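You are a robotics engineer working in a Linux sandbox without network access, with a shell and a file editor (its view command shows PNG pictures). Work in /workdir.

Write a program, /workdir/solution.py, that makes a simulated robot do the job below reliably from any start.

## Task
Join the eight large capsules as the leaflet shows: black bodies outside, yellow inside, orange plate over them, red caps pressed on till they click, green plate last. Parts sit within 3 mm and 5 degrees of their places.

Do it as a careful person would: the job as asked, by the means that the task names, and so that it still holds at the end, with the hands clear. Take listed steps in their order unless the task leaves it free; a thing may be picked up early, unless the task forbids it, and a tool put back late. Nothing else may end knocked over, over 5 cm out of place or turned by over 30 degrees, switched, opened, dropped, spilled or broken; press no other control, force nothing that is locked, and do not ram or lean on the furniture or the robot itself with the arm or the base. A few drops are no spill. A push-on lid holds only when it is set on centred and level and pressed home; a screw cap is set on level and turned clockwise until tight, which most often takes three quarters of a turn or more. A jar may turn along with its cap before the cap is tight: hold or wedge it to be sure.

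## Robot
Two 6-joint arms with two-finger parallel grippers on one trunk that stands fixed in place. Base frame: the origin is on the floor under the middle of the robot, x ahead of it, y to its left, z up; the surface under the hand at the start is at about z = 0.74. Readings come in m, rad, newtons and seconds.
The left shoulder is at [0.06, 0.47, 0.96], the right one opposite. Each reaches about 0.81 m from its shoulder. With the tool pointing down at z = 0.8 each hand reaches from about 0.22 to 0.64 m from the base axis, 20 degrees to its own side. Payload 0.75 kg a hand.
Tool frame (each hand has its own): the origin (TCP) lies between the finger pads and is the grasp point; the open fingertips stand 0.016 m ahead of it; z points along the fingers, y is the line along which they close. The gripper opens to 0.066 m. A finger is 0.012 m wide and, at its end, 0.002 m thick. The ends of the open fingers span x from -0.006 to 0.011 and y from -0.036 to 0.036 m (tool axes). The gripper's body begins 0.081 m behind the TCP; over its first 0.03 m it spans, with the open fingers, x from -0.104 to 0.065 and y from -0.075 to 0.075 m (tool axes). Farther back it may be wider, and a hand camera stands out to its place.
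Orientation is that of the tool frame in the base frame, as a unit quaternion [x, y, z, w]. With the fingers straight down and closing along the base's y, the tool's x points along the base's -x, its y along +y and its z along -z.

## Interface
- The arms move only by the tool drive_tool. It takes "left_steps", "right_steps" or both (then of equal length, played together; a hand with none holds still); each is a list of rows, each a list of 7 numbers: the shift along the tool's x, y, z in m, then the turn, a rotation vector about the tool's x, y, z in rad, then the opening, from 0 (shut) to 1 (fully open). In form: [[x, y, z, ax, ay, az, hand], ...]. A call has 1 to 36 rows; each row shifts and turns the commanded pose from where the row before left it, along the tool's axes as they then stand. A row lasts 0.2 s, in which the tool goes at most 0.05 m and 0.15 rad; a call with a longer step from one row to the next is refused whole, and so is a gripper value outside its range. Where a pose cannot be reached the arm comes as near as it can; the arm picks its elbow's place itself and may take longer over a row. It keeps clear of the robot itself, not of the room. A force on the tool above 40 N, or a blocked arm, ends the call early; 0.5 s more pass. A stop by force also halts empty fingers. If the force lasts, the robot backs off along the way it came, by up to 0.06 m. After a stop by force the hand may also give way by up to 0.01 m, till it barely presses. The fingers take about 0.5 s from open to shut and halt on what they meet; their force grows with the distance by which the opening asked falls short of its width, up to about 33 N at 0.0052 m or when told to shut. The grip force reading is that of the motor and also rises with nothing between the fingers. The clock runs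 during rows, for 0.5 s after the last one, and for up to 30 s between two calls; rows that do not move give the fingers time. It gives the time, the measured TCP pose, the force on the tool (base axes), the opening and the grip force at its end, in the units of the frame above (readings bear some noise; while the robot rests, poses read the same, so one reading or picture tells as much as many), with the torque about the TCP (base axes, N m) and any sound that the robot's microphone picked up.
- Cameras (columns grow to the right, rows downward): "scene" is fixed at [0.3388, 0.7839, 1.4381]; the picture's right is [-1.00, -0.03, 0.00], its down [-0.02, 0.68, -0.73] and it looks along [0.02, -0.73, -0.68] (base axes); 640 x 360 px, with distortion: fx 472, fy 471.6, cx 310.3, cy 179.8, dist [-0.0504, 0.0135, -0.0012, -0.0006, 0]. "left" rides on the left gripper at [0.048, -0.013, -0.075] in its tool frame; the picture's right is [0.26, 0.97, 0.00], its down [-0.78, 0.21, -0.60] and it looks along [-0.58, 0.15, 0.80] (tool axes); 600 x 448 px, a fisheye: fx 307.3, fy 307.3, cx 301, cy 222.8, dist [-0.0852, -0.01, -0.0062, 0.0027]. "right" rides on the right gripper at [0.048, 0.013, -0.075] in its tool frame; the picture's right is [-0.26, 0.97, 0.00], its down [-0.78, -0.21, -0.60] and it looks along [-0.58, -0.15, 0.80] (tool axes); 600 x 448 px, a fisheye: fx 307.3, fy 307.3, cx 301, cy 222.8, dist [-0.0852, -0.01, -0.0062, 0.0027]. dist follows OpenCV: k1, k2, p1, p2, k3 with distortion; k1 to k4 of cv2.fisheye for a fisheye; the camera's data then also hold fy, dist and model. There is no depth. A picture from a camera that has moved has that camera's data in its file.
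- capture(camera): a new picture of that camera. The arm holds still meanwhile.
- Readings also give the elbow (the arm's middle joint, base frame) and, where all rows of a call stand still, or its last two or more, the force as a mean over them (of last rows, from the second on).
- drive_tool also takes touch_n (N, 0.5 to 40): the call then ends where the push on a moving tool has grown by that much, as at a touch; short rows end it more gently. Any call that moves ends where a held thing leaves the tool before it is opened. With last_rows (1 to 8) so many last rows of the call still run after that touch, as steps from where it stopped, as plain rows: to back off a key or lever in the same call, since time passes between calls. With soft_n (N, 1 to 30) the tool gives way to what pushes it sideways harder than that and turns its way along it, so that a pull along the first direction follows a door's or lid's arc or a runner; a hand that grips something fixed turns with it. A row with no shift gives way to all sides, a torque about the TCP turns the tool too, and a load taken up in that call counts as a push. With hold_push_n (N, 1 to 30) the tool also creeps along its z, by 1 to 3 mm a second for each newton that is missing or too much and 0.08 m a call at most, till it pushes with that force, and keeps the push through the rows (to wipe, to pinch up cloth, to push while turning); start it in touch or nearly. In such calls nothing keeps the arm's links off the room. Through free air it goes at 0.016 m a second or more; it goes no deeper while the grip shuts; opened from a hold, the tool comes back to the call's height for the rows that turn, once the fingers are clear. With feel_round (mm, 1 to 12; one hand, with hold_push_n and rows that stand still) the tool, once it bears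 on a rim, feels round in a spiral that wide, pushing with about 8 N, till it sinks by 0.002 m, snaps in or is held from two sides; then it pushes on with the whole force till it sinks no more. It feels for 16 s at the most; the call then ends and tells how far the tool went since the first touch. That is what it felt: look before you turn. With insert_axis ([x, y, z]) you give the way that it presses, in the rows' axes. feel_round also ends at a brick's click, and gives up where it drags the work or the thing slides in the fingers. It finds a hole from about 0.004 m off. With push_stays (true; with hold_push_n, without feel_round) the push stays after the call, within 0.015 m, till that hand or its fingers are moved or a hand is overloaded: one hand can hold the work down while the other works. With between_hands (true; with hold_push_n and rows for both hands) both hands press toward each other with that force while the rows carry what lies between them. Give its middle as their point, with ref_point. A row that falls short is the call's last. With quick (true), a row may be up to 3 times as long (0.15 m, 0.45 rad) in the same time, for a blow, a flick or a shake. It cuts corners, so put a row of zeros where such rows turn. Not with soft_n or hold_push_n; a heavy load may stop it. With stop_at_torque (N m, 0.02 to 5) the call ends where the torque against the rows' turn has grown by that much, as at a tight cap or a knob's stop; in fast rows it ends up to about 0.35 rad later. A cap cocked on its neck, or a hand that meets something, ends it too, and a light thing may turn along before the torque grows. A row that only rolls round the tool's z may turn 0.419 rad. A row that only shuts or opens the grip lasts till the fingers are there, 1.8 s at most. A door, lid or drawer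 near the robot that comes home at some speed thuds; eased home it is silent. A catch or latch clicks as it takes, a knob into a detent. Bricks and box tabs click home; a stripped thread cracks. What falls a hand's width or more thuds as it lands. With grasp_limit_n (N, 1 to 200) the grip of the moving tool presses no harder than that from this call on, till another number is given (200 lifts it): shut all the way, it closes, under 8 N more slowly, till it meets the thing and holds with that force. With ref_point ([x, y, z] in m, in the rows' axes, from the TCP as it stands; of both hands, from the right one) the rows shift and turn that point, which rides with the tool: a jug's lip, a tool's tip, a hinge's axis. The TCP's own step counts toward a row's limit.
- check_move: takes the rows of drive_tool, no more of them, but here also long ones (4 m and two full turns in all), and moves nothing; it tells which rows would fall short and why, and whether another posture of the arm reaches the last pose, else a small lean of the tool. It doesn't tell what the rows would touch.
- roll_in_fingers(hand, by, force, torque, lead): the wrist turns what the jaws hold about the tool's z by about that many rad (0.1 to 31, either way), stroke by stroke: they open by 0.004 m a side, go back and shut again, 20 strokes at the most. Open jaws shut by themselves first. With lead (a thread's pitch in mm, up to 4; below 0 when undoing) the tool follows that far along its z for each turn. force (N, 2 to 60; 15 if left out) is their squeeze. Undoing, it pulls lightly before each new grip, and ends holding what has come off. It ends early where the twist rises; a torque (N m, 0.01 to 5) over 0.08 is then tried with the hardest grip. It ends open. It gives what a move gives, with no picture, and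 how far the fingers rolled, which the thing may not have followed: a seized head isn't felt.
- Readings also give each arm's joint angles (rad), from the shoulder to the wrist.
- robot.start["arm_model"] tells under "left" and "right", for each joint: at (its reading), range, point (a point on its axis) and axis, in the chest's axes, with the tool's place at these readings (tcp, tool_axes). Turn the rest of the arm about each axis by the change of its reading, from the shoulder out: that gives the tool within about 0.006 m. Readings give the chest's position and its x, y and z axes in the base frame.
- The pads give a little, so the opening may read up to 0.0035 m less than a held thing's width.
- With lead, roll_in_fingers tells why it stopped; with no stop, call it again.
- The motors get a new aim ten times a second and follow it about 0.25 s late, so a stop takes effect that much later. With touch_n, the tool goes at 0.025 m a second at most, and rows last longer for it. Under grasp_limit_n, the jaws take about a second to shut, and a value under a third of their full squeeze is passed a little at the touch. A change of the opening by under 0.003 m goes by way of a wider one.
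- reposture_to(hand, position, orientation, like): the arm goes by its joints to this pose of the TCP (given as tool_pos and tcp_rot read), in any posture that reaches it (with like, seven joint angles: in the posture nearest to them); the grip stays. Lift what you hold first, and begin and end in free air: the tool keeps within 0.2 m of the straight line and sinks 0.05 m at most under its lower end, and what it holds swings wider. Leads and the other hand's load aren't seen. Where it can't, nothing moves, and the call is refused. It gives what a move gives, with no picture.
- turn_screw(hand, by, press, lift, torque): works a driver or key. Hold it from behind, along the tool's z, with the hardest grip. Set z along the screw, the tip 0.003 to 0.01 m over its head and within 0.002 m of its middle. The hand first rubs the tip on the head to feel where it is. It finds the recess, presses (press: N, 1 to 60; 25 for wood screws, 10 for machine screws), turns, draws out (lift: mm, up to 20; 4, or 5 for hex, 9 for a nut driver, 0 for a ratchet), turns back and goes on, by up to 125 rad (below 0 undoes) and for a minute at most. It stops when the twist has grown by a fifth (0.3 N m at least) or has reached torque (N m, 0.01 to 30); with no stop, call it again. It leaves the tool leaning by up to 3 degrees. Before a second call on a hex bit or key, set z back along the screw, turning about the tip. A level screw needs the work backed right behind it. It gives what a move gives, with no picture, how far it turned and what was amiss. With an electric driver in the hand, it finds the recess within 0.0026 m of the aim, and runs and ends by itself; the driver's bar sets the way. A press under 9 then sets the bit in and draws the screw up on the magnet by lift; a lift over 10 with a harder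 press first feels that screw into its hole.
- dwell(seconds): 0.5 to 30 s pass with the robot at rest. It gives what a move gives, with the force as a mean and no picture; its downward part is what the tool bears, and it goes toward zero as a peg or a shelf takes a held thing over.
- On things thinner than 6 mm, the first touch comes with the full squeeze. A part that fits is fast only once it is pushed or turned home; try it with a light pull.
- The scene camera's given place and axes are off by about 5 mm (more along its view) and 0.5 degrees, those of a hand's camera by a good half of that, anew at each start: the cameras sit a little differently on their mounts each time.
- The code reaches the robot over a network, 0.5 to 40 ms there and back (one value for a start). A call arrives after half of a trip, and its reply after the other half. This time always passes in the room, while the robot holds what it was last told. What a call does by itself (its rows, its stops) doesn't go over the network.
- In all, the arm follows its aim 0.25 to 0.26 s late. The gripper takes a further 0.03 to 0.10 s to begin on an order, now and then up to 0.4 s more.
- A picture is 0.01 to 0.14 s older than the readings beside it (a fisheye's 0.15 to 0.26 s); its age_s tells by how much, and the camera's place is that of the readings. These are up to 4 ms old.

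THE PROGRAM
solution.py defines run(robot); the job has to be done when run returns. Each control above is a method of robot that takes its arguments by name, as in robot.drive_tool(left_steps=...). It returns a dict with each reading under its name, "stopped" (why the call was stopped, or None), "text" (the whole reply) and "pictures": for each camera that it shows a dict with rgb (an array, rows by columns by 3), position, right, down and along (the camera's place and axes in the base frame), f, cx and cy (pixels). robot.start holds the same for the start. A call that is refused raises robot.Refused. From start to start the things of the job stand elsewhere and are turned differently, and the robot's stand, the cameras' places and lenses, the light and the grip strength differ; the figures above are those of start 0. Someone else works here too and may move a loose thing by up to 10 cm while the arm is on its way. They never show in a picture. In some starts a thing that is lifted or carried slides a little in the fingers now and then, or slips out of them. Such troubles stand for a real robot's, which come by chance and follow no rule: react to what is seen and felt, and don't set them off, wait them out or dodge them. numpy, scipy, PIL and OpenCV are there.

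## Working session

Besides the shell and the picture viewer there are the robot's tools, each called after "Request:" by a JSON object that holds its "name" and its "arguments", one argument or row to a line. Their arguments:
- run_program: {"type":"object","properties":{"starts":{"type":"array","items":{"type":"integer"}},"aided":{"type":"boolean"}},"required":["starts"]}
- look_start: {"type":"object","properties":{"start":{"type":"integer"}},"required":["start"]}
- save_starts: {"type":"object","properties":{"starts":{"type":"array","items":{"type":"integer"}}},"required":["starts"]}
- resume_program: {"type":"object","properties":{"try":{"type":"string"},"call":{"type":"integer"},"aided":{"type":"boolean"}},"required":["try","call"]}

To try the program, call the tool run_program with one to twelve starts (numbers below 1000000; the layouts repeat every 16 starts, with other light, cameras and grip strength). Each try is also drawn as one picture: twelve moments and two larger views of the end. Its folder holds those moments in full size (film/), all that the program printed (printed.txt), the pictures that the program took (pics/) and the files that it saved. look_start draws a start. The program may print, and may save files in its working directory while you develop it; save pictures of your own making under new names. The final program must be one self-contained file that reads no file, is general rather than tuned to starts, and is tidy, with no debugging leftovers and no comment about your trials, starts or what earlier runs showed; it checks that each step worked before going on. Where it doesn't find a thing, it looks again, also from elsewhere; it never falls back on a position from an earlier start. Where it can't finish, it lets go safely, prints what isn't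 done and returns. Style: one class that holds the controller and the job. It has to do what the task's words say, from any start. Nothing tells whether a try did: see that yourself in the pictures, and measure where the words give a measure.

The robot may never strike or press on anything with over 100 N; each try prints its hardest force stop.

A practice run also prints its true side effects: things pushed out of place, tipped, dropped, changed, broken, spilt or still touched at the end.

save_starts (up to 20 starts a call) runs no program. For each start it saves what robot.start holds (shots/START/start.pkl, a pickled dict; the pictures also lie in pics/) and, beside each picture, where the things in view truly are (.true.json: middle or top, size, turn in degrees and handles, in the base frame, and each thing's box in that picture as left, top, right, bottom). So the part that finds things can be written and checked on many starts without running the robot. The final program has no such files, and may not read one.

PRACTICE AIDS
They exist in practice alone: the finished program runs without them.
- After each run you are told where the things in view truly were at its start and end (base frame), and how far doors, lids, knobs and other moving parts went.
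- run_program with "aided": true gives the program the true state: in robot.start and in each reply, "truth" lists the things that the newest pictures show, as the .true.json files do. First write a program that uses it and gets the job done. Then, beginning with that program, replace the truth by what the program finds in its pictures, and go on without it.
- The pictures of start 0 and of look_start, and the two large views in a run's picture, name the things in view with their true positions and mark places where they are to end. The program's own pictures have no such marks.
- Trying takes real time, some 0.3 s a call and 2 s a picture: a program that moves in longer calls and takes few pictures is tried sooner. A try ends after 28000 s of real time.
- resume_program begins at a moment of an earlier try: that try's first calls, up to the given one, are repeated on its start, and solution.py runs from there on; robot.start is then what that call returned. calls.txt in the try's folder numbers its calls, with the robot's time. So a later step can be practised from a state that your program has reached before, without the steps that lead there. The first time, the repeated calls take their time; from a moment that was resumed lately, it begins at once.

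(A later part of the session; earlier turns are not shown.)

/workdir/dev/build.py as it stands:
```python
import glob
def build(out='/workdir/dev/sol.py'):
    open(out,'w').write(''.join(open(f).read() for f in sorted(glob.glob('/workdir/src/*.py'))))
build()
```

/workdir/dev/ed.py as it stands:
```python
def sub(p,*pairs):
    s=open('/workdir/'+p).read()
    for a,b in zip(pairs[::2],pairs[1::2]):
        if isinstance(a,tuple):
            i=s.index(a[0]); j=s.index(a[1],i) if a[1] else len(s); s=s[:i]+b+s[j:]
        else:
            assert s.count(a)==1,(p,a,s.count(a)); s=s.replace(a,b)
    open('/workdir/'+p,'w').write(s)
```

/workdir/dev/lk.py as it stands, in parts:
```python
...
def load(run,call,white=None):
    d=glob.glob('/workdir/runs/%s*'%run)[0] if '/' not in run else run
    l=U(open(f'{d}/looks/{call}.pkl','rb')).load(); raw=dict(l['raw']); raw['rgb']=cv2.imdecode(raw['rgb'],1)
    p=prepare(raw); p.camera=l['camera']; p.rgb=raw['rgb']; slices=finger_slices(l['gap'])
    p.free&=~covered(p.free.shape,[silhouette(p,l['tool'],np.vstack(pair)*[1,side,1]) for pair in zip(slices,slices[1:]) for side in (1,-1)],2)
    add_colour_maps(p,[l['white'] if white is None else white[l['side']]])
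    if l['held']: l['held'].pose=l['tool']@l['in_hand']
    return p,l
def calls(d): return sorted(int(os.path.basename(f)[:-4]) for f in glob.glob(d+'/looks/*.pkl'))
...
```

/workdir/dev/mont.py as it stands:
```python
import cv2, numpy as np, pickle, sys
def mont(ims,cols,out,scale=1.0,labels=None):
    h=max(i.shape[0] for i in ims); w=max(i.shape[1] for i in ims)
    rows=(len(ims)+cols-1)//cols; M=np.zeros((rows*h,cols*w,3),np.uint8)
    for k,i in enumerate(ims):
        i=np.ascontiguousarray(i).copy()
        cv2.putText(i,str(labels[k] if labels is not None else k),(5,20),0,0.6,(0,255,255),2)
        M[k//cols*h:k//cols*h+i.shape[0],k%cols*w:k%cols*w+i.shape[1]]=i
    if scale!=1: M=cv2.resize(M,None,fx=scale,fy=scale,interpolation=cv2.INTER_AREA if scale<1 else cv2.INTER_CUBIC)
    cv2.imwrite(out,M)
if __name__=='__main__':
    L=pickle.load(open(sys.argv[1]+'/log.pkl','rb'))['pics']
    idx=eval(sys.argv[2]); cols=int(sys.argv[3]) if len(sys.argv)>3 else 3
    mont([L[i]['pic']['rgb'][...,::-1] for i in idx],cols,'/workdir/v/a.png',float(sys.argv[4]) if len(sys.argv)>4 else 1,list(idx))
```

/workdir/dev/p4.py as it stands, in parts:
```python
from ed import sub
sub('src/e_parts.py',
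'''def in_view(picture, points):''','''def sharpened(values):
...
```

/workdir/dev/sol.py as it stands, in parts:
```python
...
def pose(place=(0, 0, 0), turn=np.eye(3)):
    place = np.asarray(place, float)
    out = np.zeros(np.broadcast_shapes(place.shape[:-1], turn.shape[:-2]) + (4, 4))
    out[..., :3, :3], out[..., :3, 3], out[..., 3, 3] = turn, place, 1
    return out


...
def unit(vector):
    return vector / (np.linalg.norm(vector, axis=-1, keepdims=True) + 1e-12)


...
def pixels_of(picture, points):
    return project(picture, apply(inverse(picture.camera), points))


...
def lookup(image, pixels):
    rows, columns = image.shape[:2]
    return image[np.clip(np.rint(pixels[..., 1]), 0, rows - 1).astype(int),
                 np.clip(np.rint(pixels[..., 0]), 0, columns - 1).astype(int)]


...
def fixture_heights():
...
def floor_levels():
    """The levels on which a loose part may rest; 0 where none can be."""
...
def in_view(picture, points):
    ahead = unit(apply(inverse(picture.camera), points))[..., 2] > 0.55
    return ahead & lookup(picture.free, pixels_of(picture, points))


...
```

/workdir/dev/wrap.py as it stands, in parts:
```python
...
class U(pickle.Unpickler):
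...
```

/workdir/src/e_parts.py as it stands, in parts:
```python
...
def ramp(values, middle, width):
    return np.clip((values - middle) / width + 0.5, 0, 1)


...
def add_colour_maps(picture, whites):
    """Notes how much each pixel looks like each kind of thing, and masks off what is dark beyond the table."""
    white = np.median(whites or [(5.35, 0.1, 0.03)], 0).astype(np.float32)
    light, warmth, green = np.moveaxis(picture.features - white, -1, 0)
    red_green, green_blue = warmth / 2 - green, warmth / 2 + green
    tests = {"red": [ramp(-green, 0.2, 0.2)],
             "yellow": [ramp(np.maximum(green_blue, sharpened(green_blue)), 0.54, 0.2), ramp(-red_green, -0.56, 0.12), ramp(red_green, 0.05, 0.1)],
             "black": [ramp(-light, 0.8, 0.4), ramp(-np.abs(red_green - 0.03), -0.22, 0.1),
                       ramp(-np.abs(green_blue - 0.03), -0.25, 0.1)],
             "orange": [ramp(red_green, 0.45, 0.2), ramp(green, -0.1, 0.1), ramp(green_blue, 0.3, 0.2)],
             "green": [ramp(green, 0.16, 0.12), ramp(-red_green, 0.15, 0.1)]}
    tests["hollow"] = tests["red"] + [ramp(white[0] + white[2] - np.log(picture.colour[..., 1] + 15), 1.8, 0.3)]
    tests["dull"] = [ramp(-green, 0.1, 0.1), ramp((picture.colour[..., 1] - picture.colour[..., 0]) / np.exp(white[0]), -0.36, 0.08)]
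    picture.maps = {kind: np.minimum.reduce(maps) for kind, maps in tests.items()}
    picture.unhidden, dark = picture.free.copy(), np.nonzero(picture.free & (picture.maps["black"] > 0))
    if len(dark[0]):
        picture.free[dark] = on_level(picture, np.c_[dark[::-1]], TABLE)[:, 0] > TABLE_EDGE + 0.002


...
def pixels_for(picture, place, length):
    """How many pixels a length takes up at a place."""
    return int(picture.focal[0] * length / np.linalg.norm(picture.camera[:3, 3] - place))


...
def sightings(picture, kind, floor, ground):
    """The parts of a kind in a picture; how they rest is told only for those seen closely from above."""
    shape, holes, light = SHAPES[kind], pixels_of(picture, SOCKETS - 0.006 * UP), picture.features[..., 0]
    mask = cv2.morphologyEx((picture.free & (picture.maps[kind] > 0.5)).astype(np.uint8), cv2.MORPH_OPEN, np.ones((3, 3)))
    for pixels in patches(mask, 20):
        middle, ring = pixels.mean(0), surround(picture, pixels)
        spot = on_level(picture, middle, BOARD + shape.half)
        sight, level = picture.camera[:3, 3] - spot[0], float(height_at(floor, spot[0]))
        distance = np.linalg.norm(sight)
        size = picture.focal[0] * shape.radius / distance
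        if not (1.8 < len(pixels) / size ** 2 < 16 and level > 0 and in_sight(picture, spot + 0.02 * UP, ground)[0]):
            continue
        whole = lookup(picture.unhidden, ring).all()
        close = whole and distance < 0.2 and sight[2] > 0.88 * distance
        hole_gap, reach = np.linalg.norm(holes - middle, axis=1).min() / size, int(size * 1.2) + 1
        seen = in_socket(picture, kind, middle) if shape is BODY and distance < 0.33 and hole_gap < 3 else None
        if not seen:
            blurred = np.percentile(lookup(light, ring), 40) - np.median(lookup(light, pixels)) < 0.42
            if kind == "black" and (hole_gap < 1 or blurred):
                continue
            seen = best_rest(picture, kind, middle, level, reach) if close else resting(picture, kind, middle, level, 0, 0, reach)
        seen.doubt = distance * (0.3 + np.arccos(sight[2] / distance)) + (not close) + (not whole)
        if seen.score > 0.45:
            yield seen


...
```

View /workdir/v/a.png

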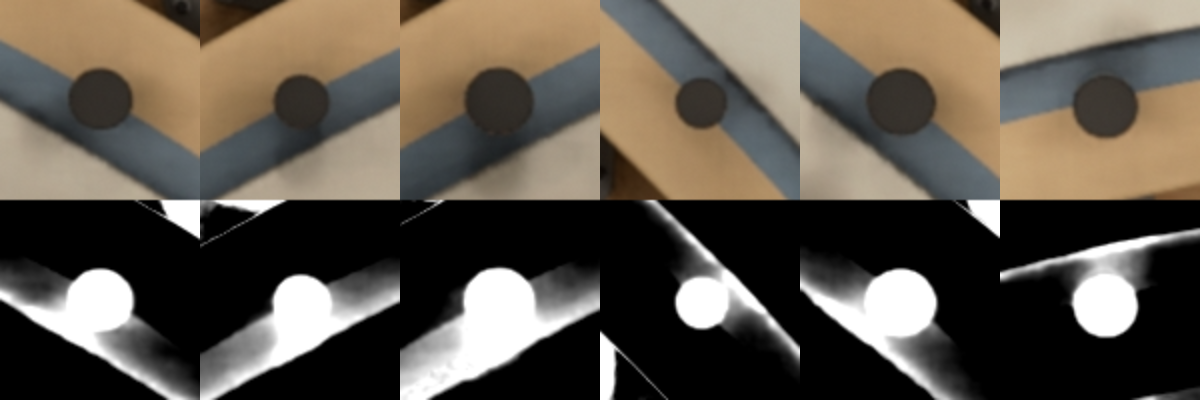

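```bash
cd /workdir/dev; cat > e31.py <<'E'
from lk import *
out=[]; keep=[]
for d in sorted(glob.glob('/workdir/runs/027*')+glob.glob('/workdir/runs/03[03]*')):
    v=[]; m=[]
    for c in calls(d):
        if c>420: break
        l=U(open(f'{d}/looks/{c}.pkl','rb')).load()
        if l.get('caller')!='view' or not l['truth']: continue
        eye=l['camera'][:3,3]; p=None
        for t in l['truth']:
            if 'charcoal' not in t['name'] or t['tilt']>5: continue
            q=np.array(t['centre'])-l['O']; s=eye-q
            if q[2]<0.775 and np.linalg.norm(s)<0.33 and unit(s)[2]>0.75:
                if p is None: p,_=load(d,c)
                top=q+[0,0,.017]
                if in_view(p,top[None]+[[0,0,0],[.011,0,0],[-.011,0,0],[0,.011,0],[0,-.011,0]]).all():
                    x=lookup(cv2.blur(p.features,(3,3)),pixels_of(p,top))-l['white']; v.append(x); keep.append((d,c,q))
    v=np.array(v); v=v[v[:,0]<-0.5]; print(d[-11:],len(v),'white %.2f'%l['white'][1],'light',np.percentile(v[:,0],[0,50,100]).round(2).tolist(),'warmth',np.percentile(v[:,1],[0,10,50,100]).round(2).tolist())
pickle.dump(keep,open('blacks.pkl','wb'))
E
python e31.py | sed 's/00000[0-9]*//g; s/99999[0-9]*/9/g'
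```

```text
027_start17 18 white 0.13 light [-1.53, -1.06, -0.97] warmth [-0.05, -0.04, -0.03, -0.01]
027_start18 22 white 0.10 light [-1.42, -1.15, -0.94] warmth [-0.04, -0.04, -0.03, 0.02]
027_start19 17 white 0.04 light [-1.25, -1.16, -1.06] warmth [-0.04, -0.03, -0.03, 0.0]
027_start21 13 white 0.10 light [-1.31, -1.14, -1.01] warmth [0.03, 0.03, 0.04, 0.07]
027_start23 18 white 0.07 light [-1.37, -1.08, -0.96] warmth [-0.02, -0.01, 0.0, 0.03]
027_start25 18 white 0.18 light [-1.3, -1.16, -1.06] warmth [-0.03, -0.03, -0.02, -0.0]
027_start26 16 white 0.17 light [-1.45, -1.09, -0.93] warmth [-0.02, -0.01, 0.0, 0.13]
027_start27 19 white 0.12 light [-1.43, -1.1, -1.0] warmth [-0.04, -0.04, -0.03, 0.0]
027_start28 20 white 0.28 light [-1.28, -1.14, -0.94] warmth [-0.03, -0.03, -0.03, -0.01]
027_start29 14 white 0.09 light [-1.35, -1.16, -0.97] warmth [-0.05, -0.04, -0.04, -0.03]
027_start30 16 white 0.15 light [-1.56, -1.15, -1.03] warmth [-0.04, -0.04, -0.03, -0.01]
027_start31 20 white 0.18 light [-1.53, -1.15, -0.96] warmth [-0.03, -0.03, -0.02, 0.04]
030_start19 16 white 0.04 light [-1.25, -1.15, -1.05] warmth [-0.04, -0.03, -0.03, -0.01]
030_start20 23 white 0.14 light [-1.27, -1.07, -0.96] warmth [0.04, 0.05, 0.07, 0.1]
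030_start25 16 white 0.16 light [-1.24, -1.11, -1.05] warmth [-0.04, -0.03, -0.02, -0.02]
030_start26 17 white 0.18 light [-1.4, -1.09, -0.93] warmth [-0.01, -0.01, 0.0, 0.12]
030_start30 21 white 0.15 light [-1.34, -1.15, -1.03] warmth [-0.04, -0.04, -0.03, -0.02]
030_start31 19 white 0.18 light [-1.53, -1.12, -0.95] warmth [-0.03, -0.03, -0.02, 0.03]
033_start33 16 white 0.21 light [-1.47, -1.09, -0.99] warmth [-0.04, -0.04, -0.03, 0.0]
033_start34 31 white 0.15 light [-1.33, -1.16, -0.93] warmth [-0.0, -0.0, 0.02, 0.06]
033_start35 20 white 0.18 light [-1.29, -1.09, -0.98] warmth [0.01, 0.02, 0.03, 0.05]
033_start37 12 white 0.11 light [-1.44, -1.12, -0.96] warmth [-0.04, -0.03, -0.02, -0.0]
033_start39 17 white 0.11 light [-1.38, -1.16, -1.0] warmth [-0.05, -0.05, -0.03, 0.0]
033_start40 18 white 0.03 light [-1.34, -1.11, -0.98] warmth [-0.03, -0.03, -0.02, -0.01]
033_start41 15 white 0.17 light [-1.2, -1.13, -1.05] warmth [-0.04, -0.04, -0.04, -0.02]
033_start42 17 white 0.04 light [-1.55, -1.15, -0.9] warmth [0.0, 0.0, 0.01, 0.03]
033_start43 22 white 0.08 light [-1.32, -1.11, -0.99] warmth [-0.05, -0.05, -0.04, -0.02]
033_start44 15 white 0.11 light [-1.29, -1.09, -1.01] warmth [-0.04, -0.03, 0.01, 0.02]
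033_start45 14 white 0.21 light [-1.39, -1.13, -1.0] warmth [-0.04, -0.04, -0.03, -0.01]
033_start46 22 white 0.14 light [-1.22, -1.07, -0.99] warmth [-0.05, -0.05, -0.04, -0.02]
```

```bash
cd /workdir/dev; cat > e32.py <<'E'
from lk import *
keep=pickle.load(open('blacks.pkl','rb')); by={}
for d,c,q in keep: by.setdefault((d,c),[]).append(q)
floor,g=floor_levels(),fixture_heights(); n=miss=0; errs=[]; extra=0
for (d,c),qs in by.items():
    p,l=load(d,c); S=list(sightings(p,'black',floor,g))
    allq=[np.array(t['centre'])-l['O'] for t in l['truth'] if 'charcoal' in t['name']]
    extra+=sum(s.sure and min(np.linalg.norm((s.pose[:3,3]-q)[:2]) for q in allq)>0.015 for s in S)
    for q in qs:
        n+=1; e=min([np.linalg.norm((s.pose[:3,3]-q)[:2]) for s in S]+[1]); 
        if e>0.008: miss+=1; close=np.linalg.norm(p.camera[:3,3]-q)<0.2 and unit(p.camera[:3,3]-q)[2]>.88; close and print(d[-11:],c,(q*1e3).astype(int).tolist(),end='; ')
        else: errs.append(e)
print('\n',n,'miss',miss,'extra',extra,np.percentile(errs,[50,90,99])*1e3)
E
python e32.py; python - <<'E'
from ed import sub
sub('src/e_parts.py','''ramp(-np.abs(red_green - 0.03), -0.22, 0.1),
                       ramp(-np.abs(green_blue - 0.03), -0.25, 0.1)],''','''ramp(-np.abs(red_green - 0.03), -0.22, 0.1),
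                       ramp(-np.abs(green_blue - 0.03), -0.25, 0.1), ramp(warmth, -0.14, 0.1)],''')
E
python e32.py
```

```text
027_start18 108 [-208, -146, 757]; 027_start18 237 [-208, -146, 757]; 027_start18 239 [-208, -146, 757]; 027_start18 241 [-208, -146, 757]; 027_start18 243 [-208, -146, 757]; 027_start18 248 [-208, -146, 757]; 027_start18 250 [-208, -146, 757]; 027_start18 252 [-208, -146, 757]; 027_start31 272 [-206, 11, 757]; 030_start31 249 [-206, 11, 757]; 030_start31 251 [-206, 11, 757]; 033_start34 127 [-208, -146, 757]; 033_start34 254 [-208, -146, 757]; 033_start34 256 [-208, -146, 757]; 033_start34 258 [-208, -146, 757]; 033_start34 260 [-208, -146, 757]; 033_start34 265 [-208, -146, 757]; 033_start34 267 [-208, -146, 757]; 033_start34 269 [-208, -146, 757]; 033_start34 271 [-208, -146, 757]; 033_start34 278 [-208, -146, 757]; 033_start34 280 [-208, -146, 757]; 033_start34 283 [-208, -146, 757]; 033_start37 124 [-168, 333, 757]; 
 542 miss 25 extra 13 [0.9 1.6 2.8]
027_start18 248 [-208, -146, 757]; 027_start18 250 [-208, -146, 757]; 027_start18 252 [-208, -146, 757]; 027_start31 272 [-206, 11, 757]; 030_start31 247 [-206, 11, 757]; 030_start31 249 [-206, 11, 757]; 030_start31 251 [-206, 11, 757]; 033_start34 256 [-208, -146, 757]; 033_start37 124 [-168, 333, 757]; 
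 542 miss 10 extra 13 [0.8 1.5 2.7]
```

```bash
cd /workdir/dev; python - <<'E'
from ed import sub
sub('src/e_parts.py','''    mask = cv2.morphologyEx((picture.free & (picture.maps[kind] > 0.5)).astype(np.uint8), cv2.MORPH_OPEN, np.ones((3, 3)))
''','''    least = max(3, pixels_for(picture, picture.camera[:3, 3] * [1, 1, 0] + BOARD * UP, 0.006 * (kind == "black")) | 1)
    mask = cv2.morphologyEx((picture.free & (picture.maps[kind] > 0.5)).astype(np.uint8), cv2.MORPH_OPEN,
                            cv2.getStructuringElement(cv2.MORPH_ELLIPSE, (least, least)))
''')
E
python e32.py; python lk.py 030_start31 247n,249n,251n 3 1 "(200,40,420,240)"
```

```text
027_start18 248 [-208, -146, 757]; 027_start31 272 [-206, 11, 757]; 030_start31 251 [-206, 11, 757]; 033_start34 256 [-208, -146, 757]; 033_start34 258 [-208, -146, 757]; 033_start34 278 [-208, -146, 757]; 033_start37 124 [-168, 333, 757]; 
 542 miss 8 extra 10 [0.8 1.5 2.9]
```

View /workdir/v/a.png

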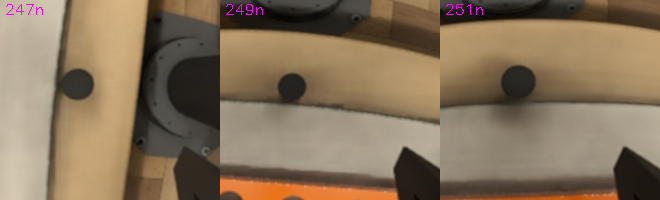

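```bash
cd /workdir; wc -l src/*.py; ls runs | tail -20
```

```text
  132 src/a_geometry.py
  210 src/b_vision.py
  107 src/c_kit.py
   91 src/d_room.py
  262 src/e_parts.py
  146 src/f_robot.py
  110 src/g_motion.py
  164 src/h_plan.py
  173 src/i_find.py
  213 src/j_handle.py
  115 src/k_job.py
 1723 total
030_start20
030_start25
030_start26
030_start30
030_start31
031_start30
032_start48
032_start54
033_start33
033_start34
033_start35
033_start37
033_start39
033_start40
033_start41
033_start42
033_start43
033_start44
033_start45
033_start46
```

```bash
cd /workdir; cat src/j_handle.py
```

```text
    # ------------------------------------------------------------------------------------------ handling

    def close_gently(self, arm, width):
        """Shuts the fingers on something of that width; a hard first touch would make it jump."""
        self.grip(arm, width + 0.004)
        self.grip(arm, 0, 6, grasp_limit_n=5)
        self.grip(arm, 0, 3, grasp_limit_n=200)

    def pick(self, thing, move):
        arm, shape, way = move.arm, thing.shape, move.way
        thing.pose = move.start
        self.use(arm)
        self.travel(arm, self.above(arm, thing.pose @ inverse(move.grip)), way.gap)
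        self.confirm(arm, thing)
        if thing.kind in PLATES:
            self.line(arm, shifted(thing.pose, (0.008 + 2 * shape.half) * UP) @ inverse(move.grip))
            self.settle(arm, shifted(thing.pose, (0.008 + 2 * shape.half) * UP) @ inverse(move.grip), PAD[None], 0.001)
        self.line(arm, thing.pose @ inverse(move.grip))
        self.confirm(arm, thing)
        self.settle(arm, thing.pose @ inverse(move.grip), PAD[None], 0.001)
        self.close_gently(arm, way.width)
        self.forget(thing)
        if abs(self.reply[arm.side + "_finger_gap"] - way.width + 0.001) > 0.004:
            raise RuntimeError(f"the fingers did not take the {thing.kind} part properly")
        self.evidence.get(thing.kind, np.zeros(0)).fill(0)
        arm.held, arm.way, arm.in_hand = thing, way, inverse(self.tool(arm)) @ thing.pose
        arm.in_hand[1, 3] = move.grip[1, 3]
        self.rise(arm)

    def check_grip(self, arm):
        """Makes sure that the fingers are as far apart as the held thing is wide."""
        thing, gap = arm.held, self.reply[arm.side + "_finger_gap"]
        if gap < arm.way.width - 0.005:
            arm.held, self.last_place = None, self.tool(arm)[:3, 3]
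            raise RuntimeError(f"the {thing.kind} part is not in the {arm.side} hand")

    def measure_hold(self, arm):
        """Measures anew how the held thing sits between the fingers."""
        self.check_grip(arm)
        picture = self.look(arm)
        thing = self.carried(arm)[0]
        if thing.kind in PLATES:
            self.fit_plate(picture, thing, [0.001, 0.003, 0.003, 0.05, 0.02, 0.02])
        else:
            thing.pose = fit_held(picture, thing.kind, thing.pose)
        arm.in_hand = inverse(self.tool(arm)) @ thing.pose

    def line_up(self, arm, rim, within):
        """Holds the thing a little over a rim, on the arc along which the shoulder alone will take it down."""
        def over_rim():
            return self.tool(arm, self.swung(arm, self.joints_for(arm, rim @ inverse(arm.in_hand)), 0.006))

        self.measure_hold(arm)
        self.line(arm, over_rim())
        self.measure_hold(arm)
        self.settle(arm, over_rim(), apply(arm.in_hand, arm.held.shape.tips), within, jacobian(arm.shoulder, arm.joints)[:3, 1])

    def lower(self, arm, place, depth, is_home):
        """Lowers the held thing to its place, and a cap a little beyond; gives the height that is left.

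        It passes the rim by the shoulder alone, which cannot stray sideways. Where it sticks inside, it is pressed on.
        """
        def to_go():
            self.check_grip(arm)
            return place[:3, 3] - self.carried(arm)[0].pose[:3, 3]

        shape, free = arm.held.shape, True
        presses, lowest = list(PRESSES[:5 if shape is BODY else 3]), -0.005 * (shape is CAP and depth > 0)
        aim = left = -to_go()[2]
        while not is_home(left):
            if free and aim > lowest:
                aim = max(aim - (0.004 if aim > 0.002 else 0.0025), lowest)
                if left > depth - 0.003 > 0:
                    self.follow(arm, [self.swung(arm, arm.joints, aim - left)], learn=0, ease=False)
                else:
                    self.line(arm, shifted(place, aim * UP) @ inverse(arm.in_hand), stride=0.004, learn=0, ease=False)
                left = -to_go()[2]
                free = left - aim < (0.005 if shape is BODY and left < depth - 0.004 else 0.007) and self.upward_force(arm) < 7
            elif left < depth - 0.004 and presses and self.upward_force(arm) < 20:
                self.bear_down(arm, presses.pop(0), to_go())
                free = left + to_go()[2] > 0.0015
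                aim = left = -to_go()[2]
            else:
                break
        return left

    def insert(self, arm, place, depth):
        """Tries to bring the held thing home, easing off where it binds; True if it may be let go.

        A cap on a body is home when it clicks. What is well on but not home can still be mended afterwards.
        """
        def is_home(left, within=0.002):
            return self.clicks > clicks if shape is CAP and depth else left < within

        clicks, shape = self.clicks, arm.held.shape
        self.line_up(arm, shifted(place, (depth - 0.001) * UP), 0.0005 if depth else 0.002)
        for tries_left in (2, 1, 0):
            left = self.lower(arm, place, depth, is_home)
            if is_home(left, 0.0055) or not tries_left and left < depth / 2:
                return True
            self.line(arm, shifted(self.tool(arm), (0.004 if left < depth - 0.004 else 0.007) * UP))
            if self.clicks > clicks or left >= depth - 0.004:
                return self.clicks > clicks
        self.line(arm, shifted(place, (depth + 0.005) * UP) @ inverse(arm.in_hand))
        return False

    def put(self, arm, move):
        """Sets the held thing down at the best of the move's places and lets go."""
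        self.measure_hold(arm)
        thing = arm.held
        tools, margins = move.places @ inverse(arm.in_hand), self.margins()
        costs = move.extras + np.minimum(*(self.pose_costs(arm, shifted(tools, lift * UP), margins, arm.way.release) + 500 * lift
                                           for lift in (0, 0.003)))
        if not np.isfinite(costs.min()):
            raise RuntimeError(f"the {thing.kind} part sits badly in the hand")
        place, clicks = move.places[costs.argmin()], self.clicks
        self.travel(arm, self.above(arm, place @ inverse(arm.in_hand)))
        if not any(self.insert(arm, shifted(place, np.r_[nudge, 0]), move.depth) for nudge in NUDGES):
            raise RuntimeError(f"the {thing.kind} part does not go into its place")
        self.let_go(arm, place)
        thing.clicked = self.clicks > clicks

    def reach_for(self, tools, extras, thing, gap):
        """Brings an empty hand down to the best of these tool poses at a thing; gives the arm and the pose."""
        margins = self.margins(thing)
        costs = np.array([self.pose_costs(arm, tools, margins, gap) + extras + 0.5 * (arm.side != self.working) for arm in self.arms])
        if not np.isfinite(costs.min()):
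            raise RuntimeError(f"no hand gets at the {thing.kind} part")
        arm, tool = self.arms[costs.min(1).argmin()], tools[costs.min(0).argmin()]
        self.use(arm)
        self.travel(arm, self.above(arm, tool), gap)
        self.look(arm)
        self.line(arm, tool)
        self.look(arm)
        self.settle(arm, tool, TIP[None], 0.001)
        return arm, tool

    def press_down(self, thing):
        """Presses with shut fingertips on a cap till it clicks, or on the higher end of a plate that is stuck."""
        spots = [(0, y * (thing.kind in PLATES), thing.shape.half) for y in (-0.036, 0.036)]
        spot, clicks = max(apply(thing.pose, spots), key=lambda point: point[2]), self.clicks
        turns = hand_turn(HEADINGS[:, None], np.linspace(-0.7, -0.1, 7)).reshape(-1, 3, 3)
        arm, tool = self.reach_for(pose(spot + 0.007 * UP - turns @ (TIP - TIP_HALF), turns), 0, thing, 0)
        for depth in (0.004, 0.007, 0.009, 0.011):
            if self.clicks == clicks and self.upward_force(arm) < 7:
                self.line(arm, shifted(tool, -depth * UP), learn=0, ease=False)
        for force in PRESSES[:3 if thing.shape is CAP else 5]:
            if self.clicks == clicks and self.upward_force(arm) < 20:
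                self.bear_down(arm, force, tool[:3, 3] - self.tool(arm)[:3, 3])
        self.rise(arm)
        thing.clicked |= self.clicks > clicks

    def straighten(self, body, seat):
        """Squeezes a body that leans in its hole along its lean, so that it stands up."""
        turns = hand_turn(HEADINGS[:, None], np.linspace(-0.7, 0.3, 11)).reshape(-1, 3, 3)
        askew = 1 - np.abs(turns[:, :2, 1] @ unit(body.pose[:2, 3] - seat[:2]))
        arm, _ = self.reach_for(pose(seat + 0.011 * UP - turns @ PAD, turns), 10 * askew + self.random.random(len(turns)), body,
                                BODY.ways[0].gap)
        self.close_gently(arm, 2 * BODY.radius)
        self.grip(arm, BODY.ways[0].release, 3)
        self.rise(arm)

    def fetch(self, part):
        """Takes a part that cannot be gripped squarely at an angle, and sets it down at an easier place."""
        turns, way = hand_turn(HEADINGS[:, None], np.linspace(-1, 1, 25)).reshape(-1, 3, 3), part.shape.ways[0]
        tools = pose(part.pose[:3, 3] + 0.002 * UP - turns @ PAD, turns)
        askew = np.abs(turns[:, :, 1] @ part.pose[:3, 2])
        arm, _ = self.reach_for(tools, 6 * askew + self.random.random(len(turns)), part, way.gap + 0.006)
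        self.close_gently(arm, 2 * part.shape.half)
        self.forget(part)
        arm.held, arm.way, arm.in_hand = part, way, inverse(self.tool(arm)) @ part.pose
        self.rise(arm)
        self.check_grip(arm)
        self.set_down(arm)

    def let_go(self, arm, place):
        thing = arm.held
        self.drive(arm, [arm.joints])
        self.grip(arm, max(arm.way.release, self.reply[arm.side + "_finger_gap"] + 0.007), 3)
        arm.held, thing.pose, thing.doubt = None, place, 0.9
        self.things.append(thing)
        self.rise(arm)

    def set_aside(self, arm):
        """Puts what the hand holds down at a station."""
        stations = self.stations(arm.held)
        if not stations:
            raise RuntimeError(f"there is no free place for the {arm.held.kind} part")
        places = np.vstack([pose(spot, arm.held.shape.spins) for spot, _ in stations])
        self.put(arm, SimpleNamespace(places=places, extras=0.0, depth=stations[0][1], final=False))

    def set_down(self, arm):
        """Lets go of the held thing just as it is, low over the free spot that is easiest to reach."""
        spots = np.array([spot for spot, _ in self.free_spots(arm.held)] + [self.carried(arm)[0].pose[:3, 3]])
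        tools = pose(spots, spin(2, HEADINGS)[:, None] @ arm.held.pose[:3, :3]).reshape(-1, 4, 4) @ inverse(arm.in_hand)
        tools = shifted(tools, (0.002 - clearance(widened(self.heights(), 0.002), tools, self.carried_points(arm)))[:, None] * UP)
        joints = self.joints_for(arm, tools)
        costs = 3 * tools[:, 2, 3] + 10 * np.maximum(0.1 - joint_room(joints), 0) + 0.2 * np.nan_to_num(np.abs(joints[:, 2] - 1.5))
        self.travel(arm, self.above(arm, tools[costs.argmin()]))
        self.line(arm, tools[costs.argmin()])
        self.let_go(arm, self.carried(arm)[0].pose)

    def recover(self):
        """Empties the working hand and takes it up into free air."""
        for arm in (arm for arm in self.arms if arm.side == self.working):
            if arm.held:
                self.attempt(self.check_grip, arm)
            if not arm.held and arm.opening == 0:
                self.attempt(self.grip, arm, self.reply[arm.side + "_finger_gap"] + 0.01, 3)
            any(self.attempt(self.rise, arm) for _ in range(2))
            for way_out in (self.set_aside, self.set_down, lambda arm: self.let_go(arm, self.carried(arm)[0].pose)):
                if arm.held and not self.attempt(way_out, arm):
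                    self.attempt(self.rise, arm)
```

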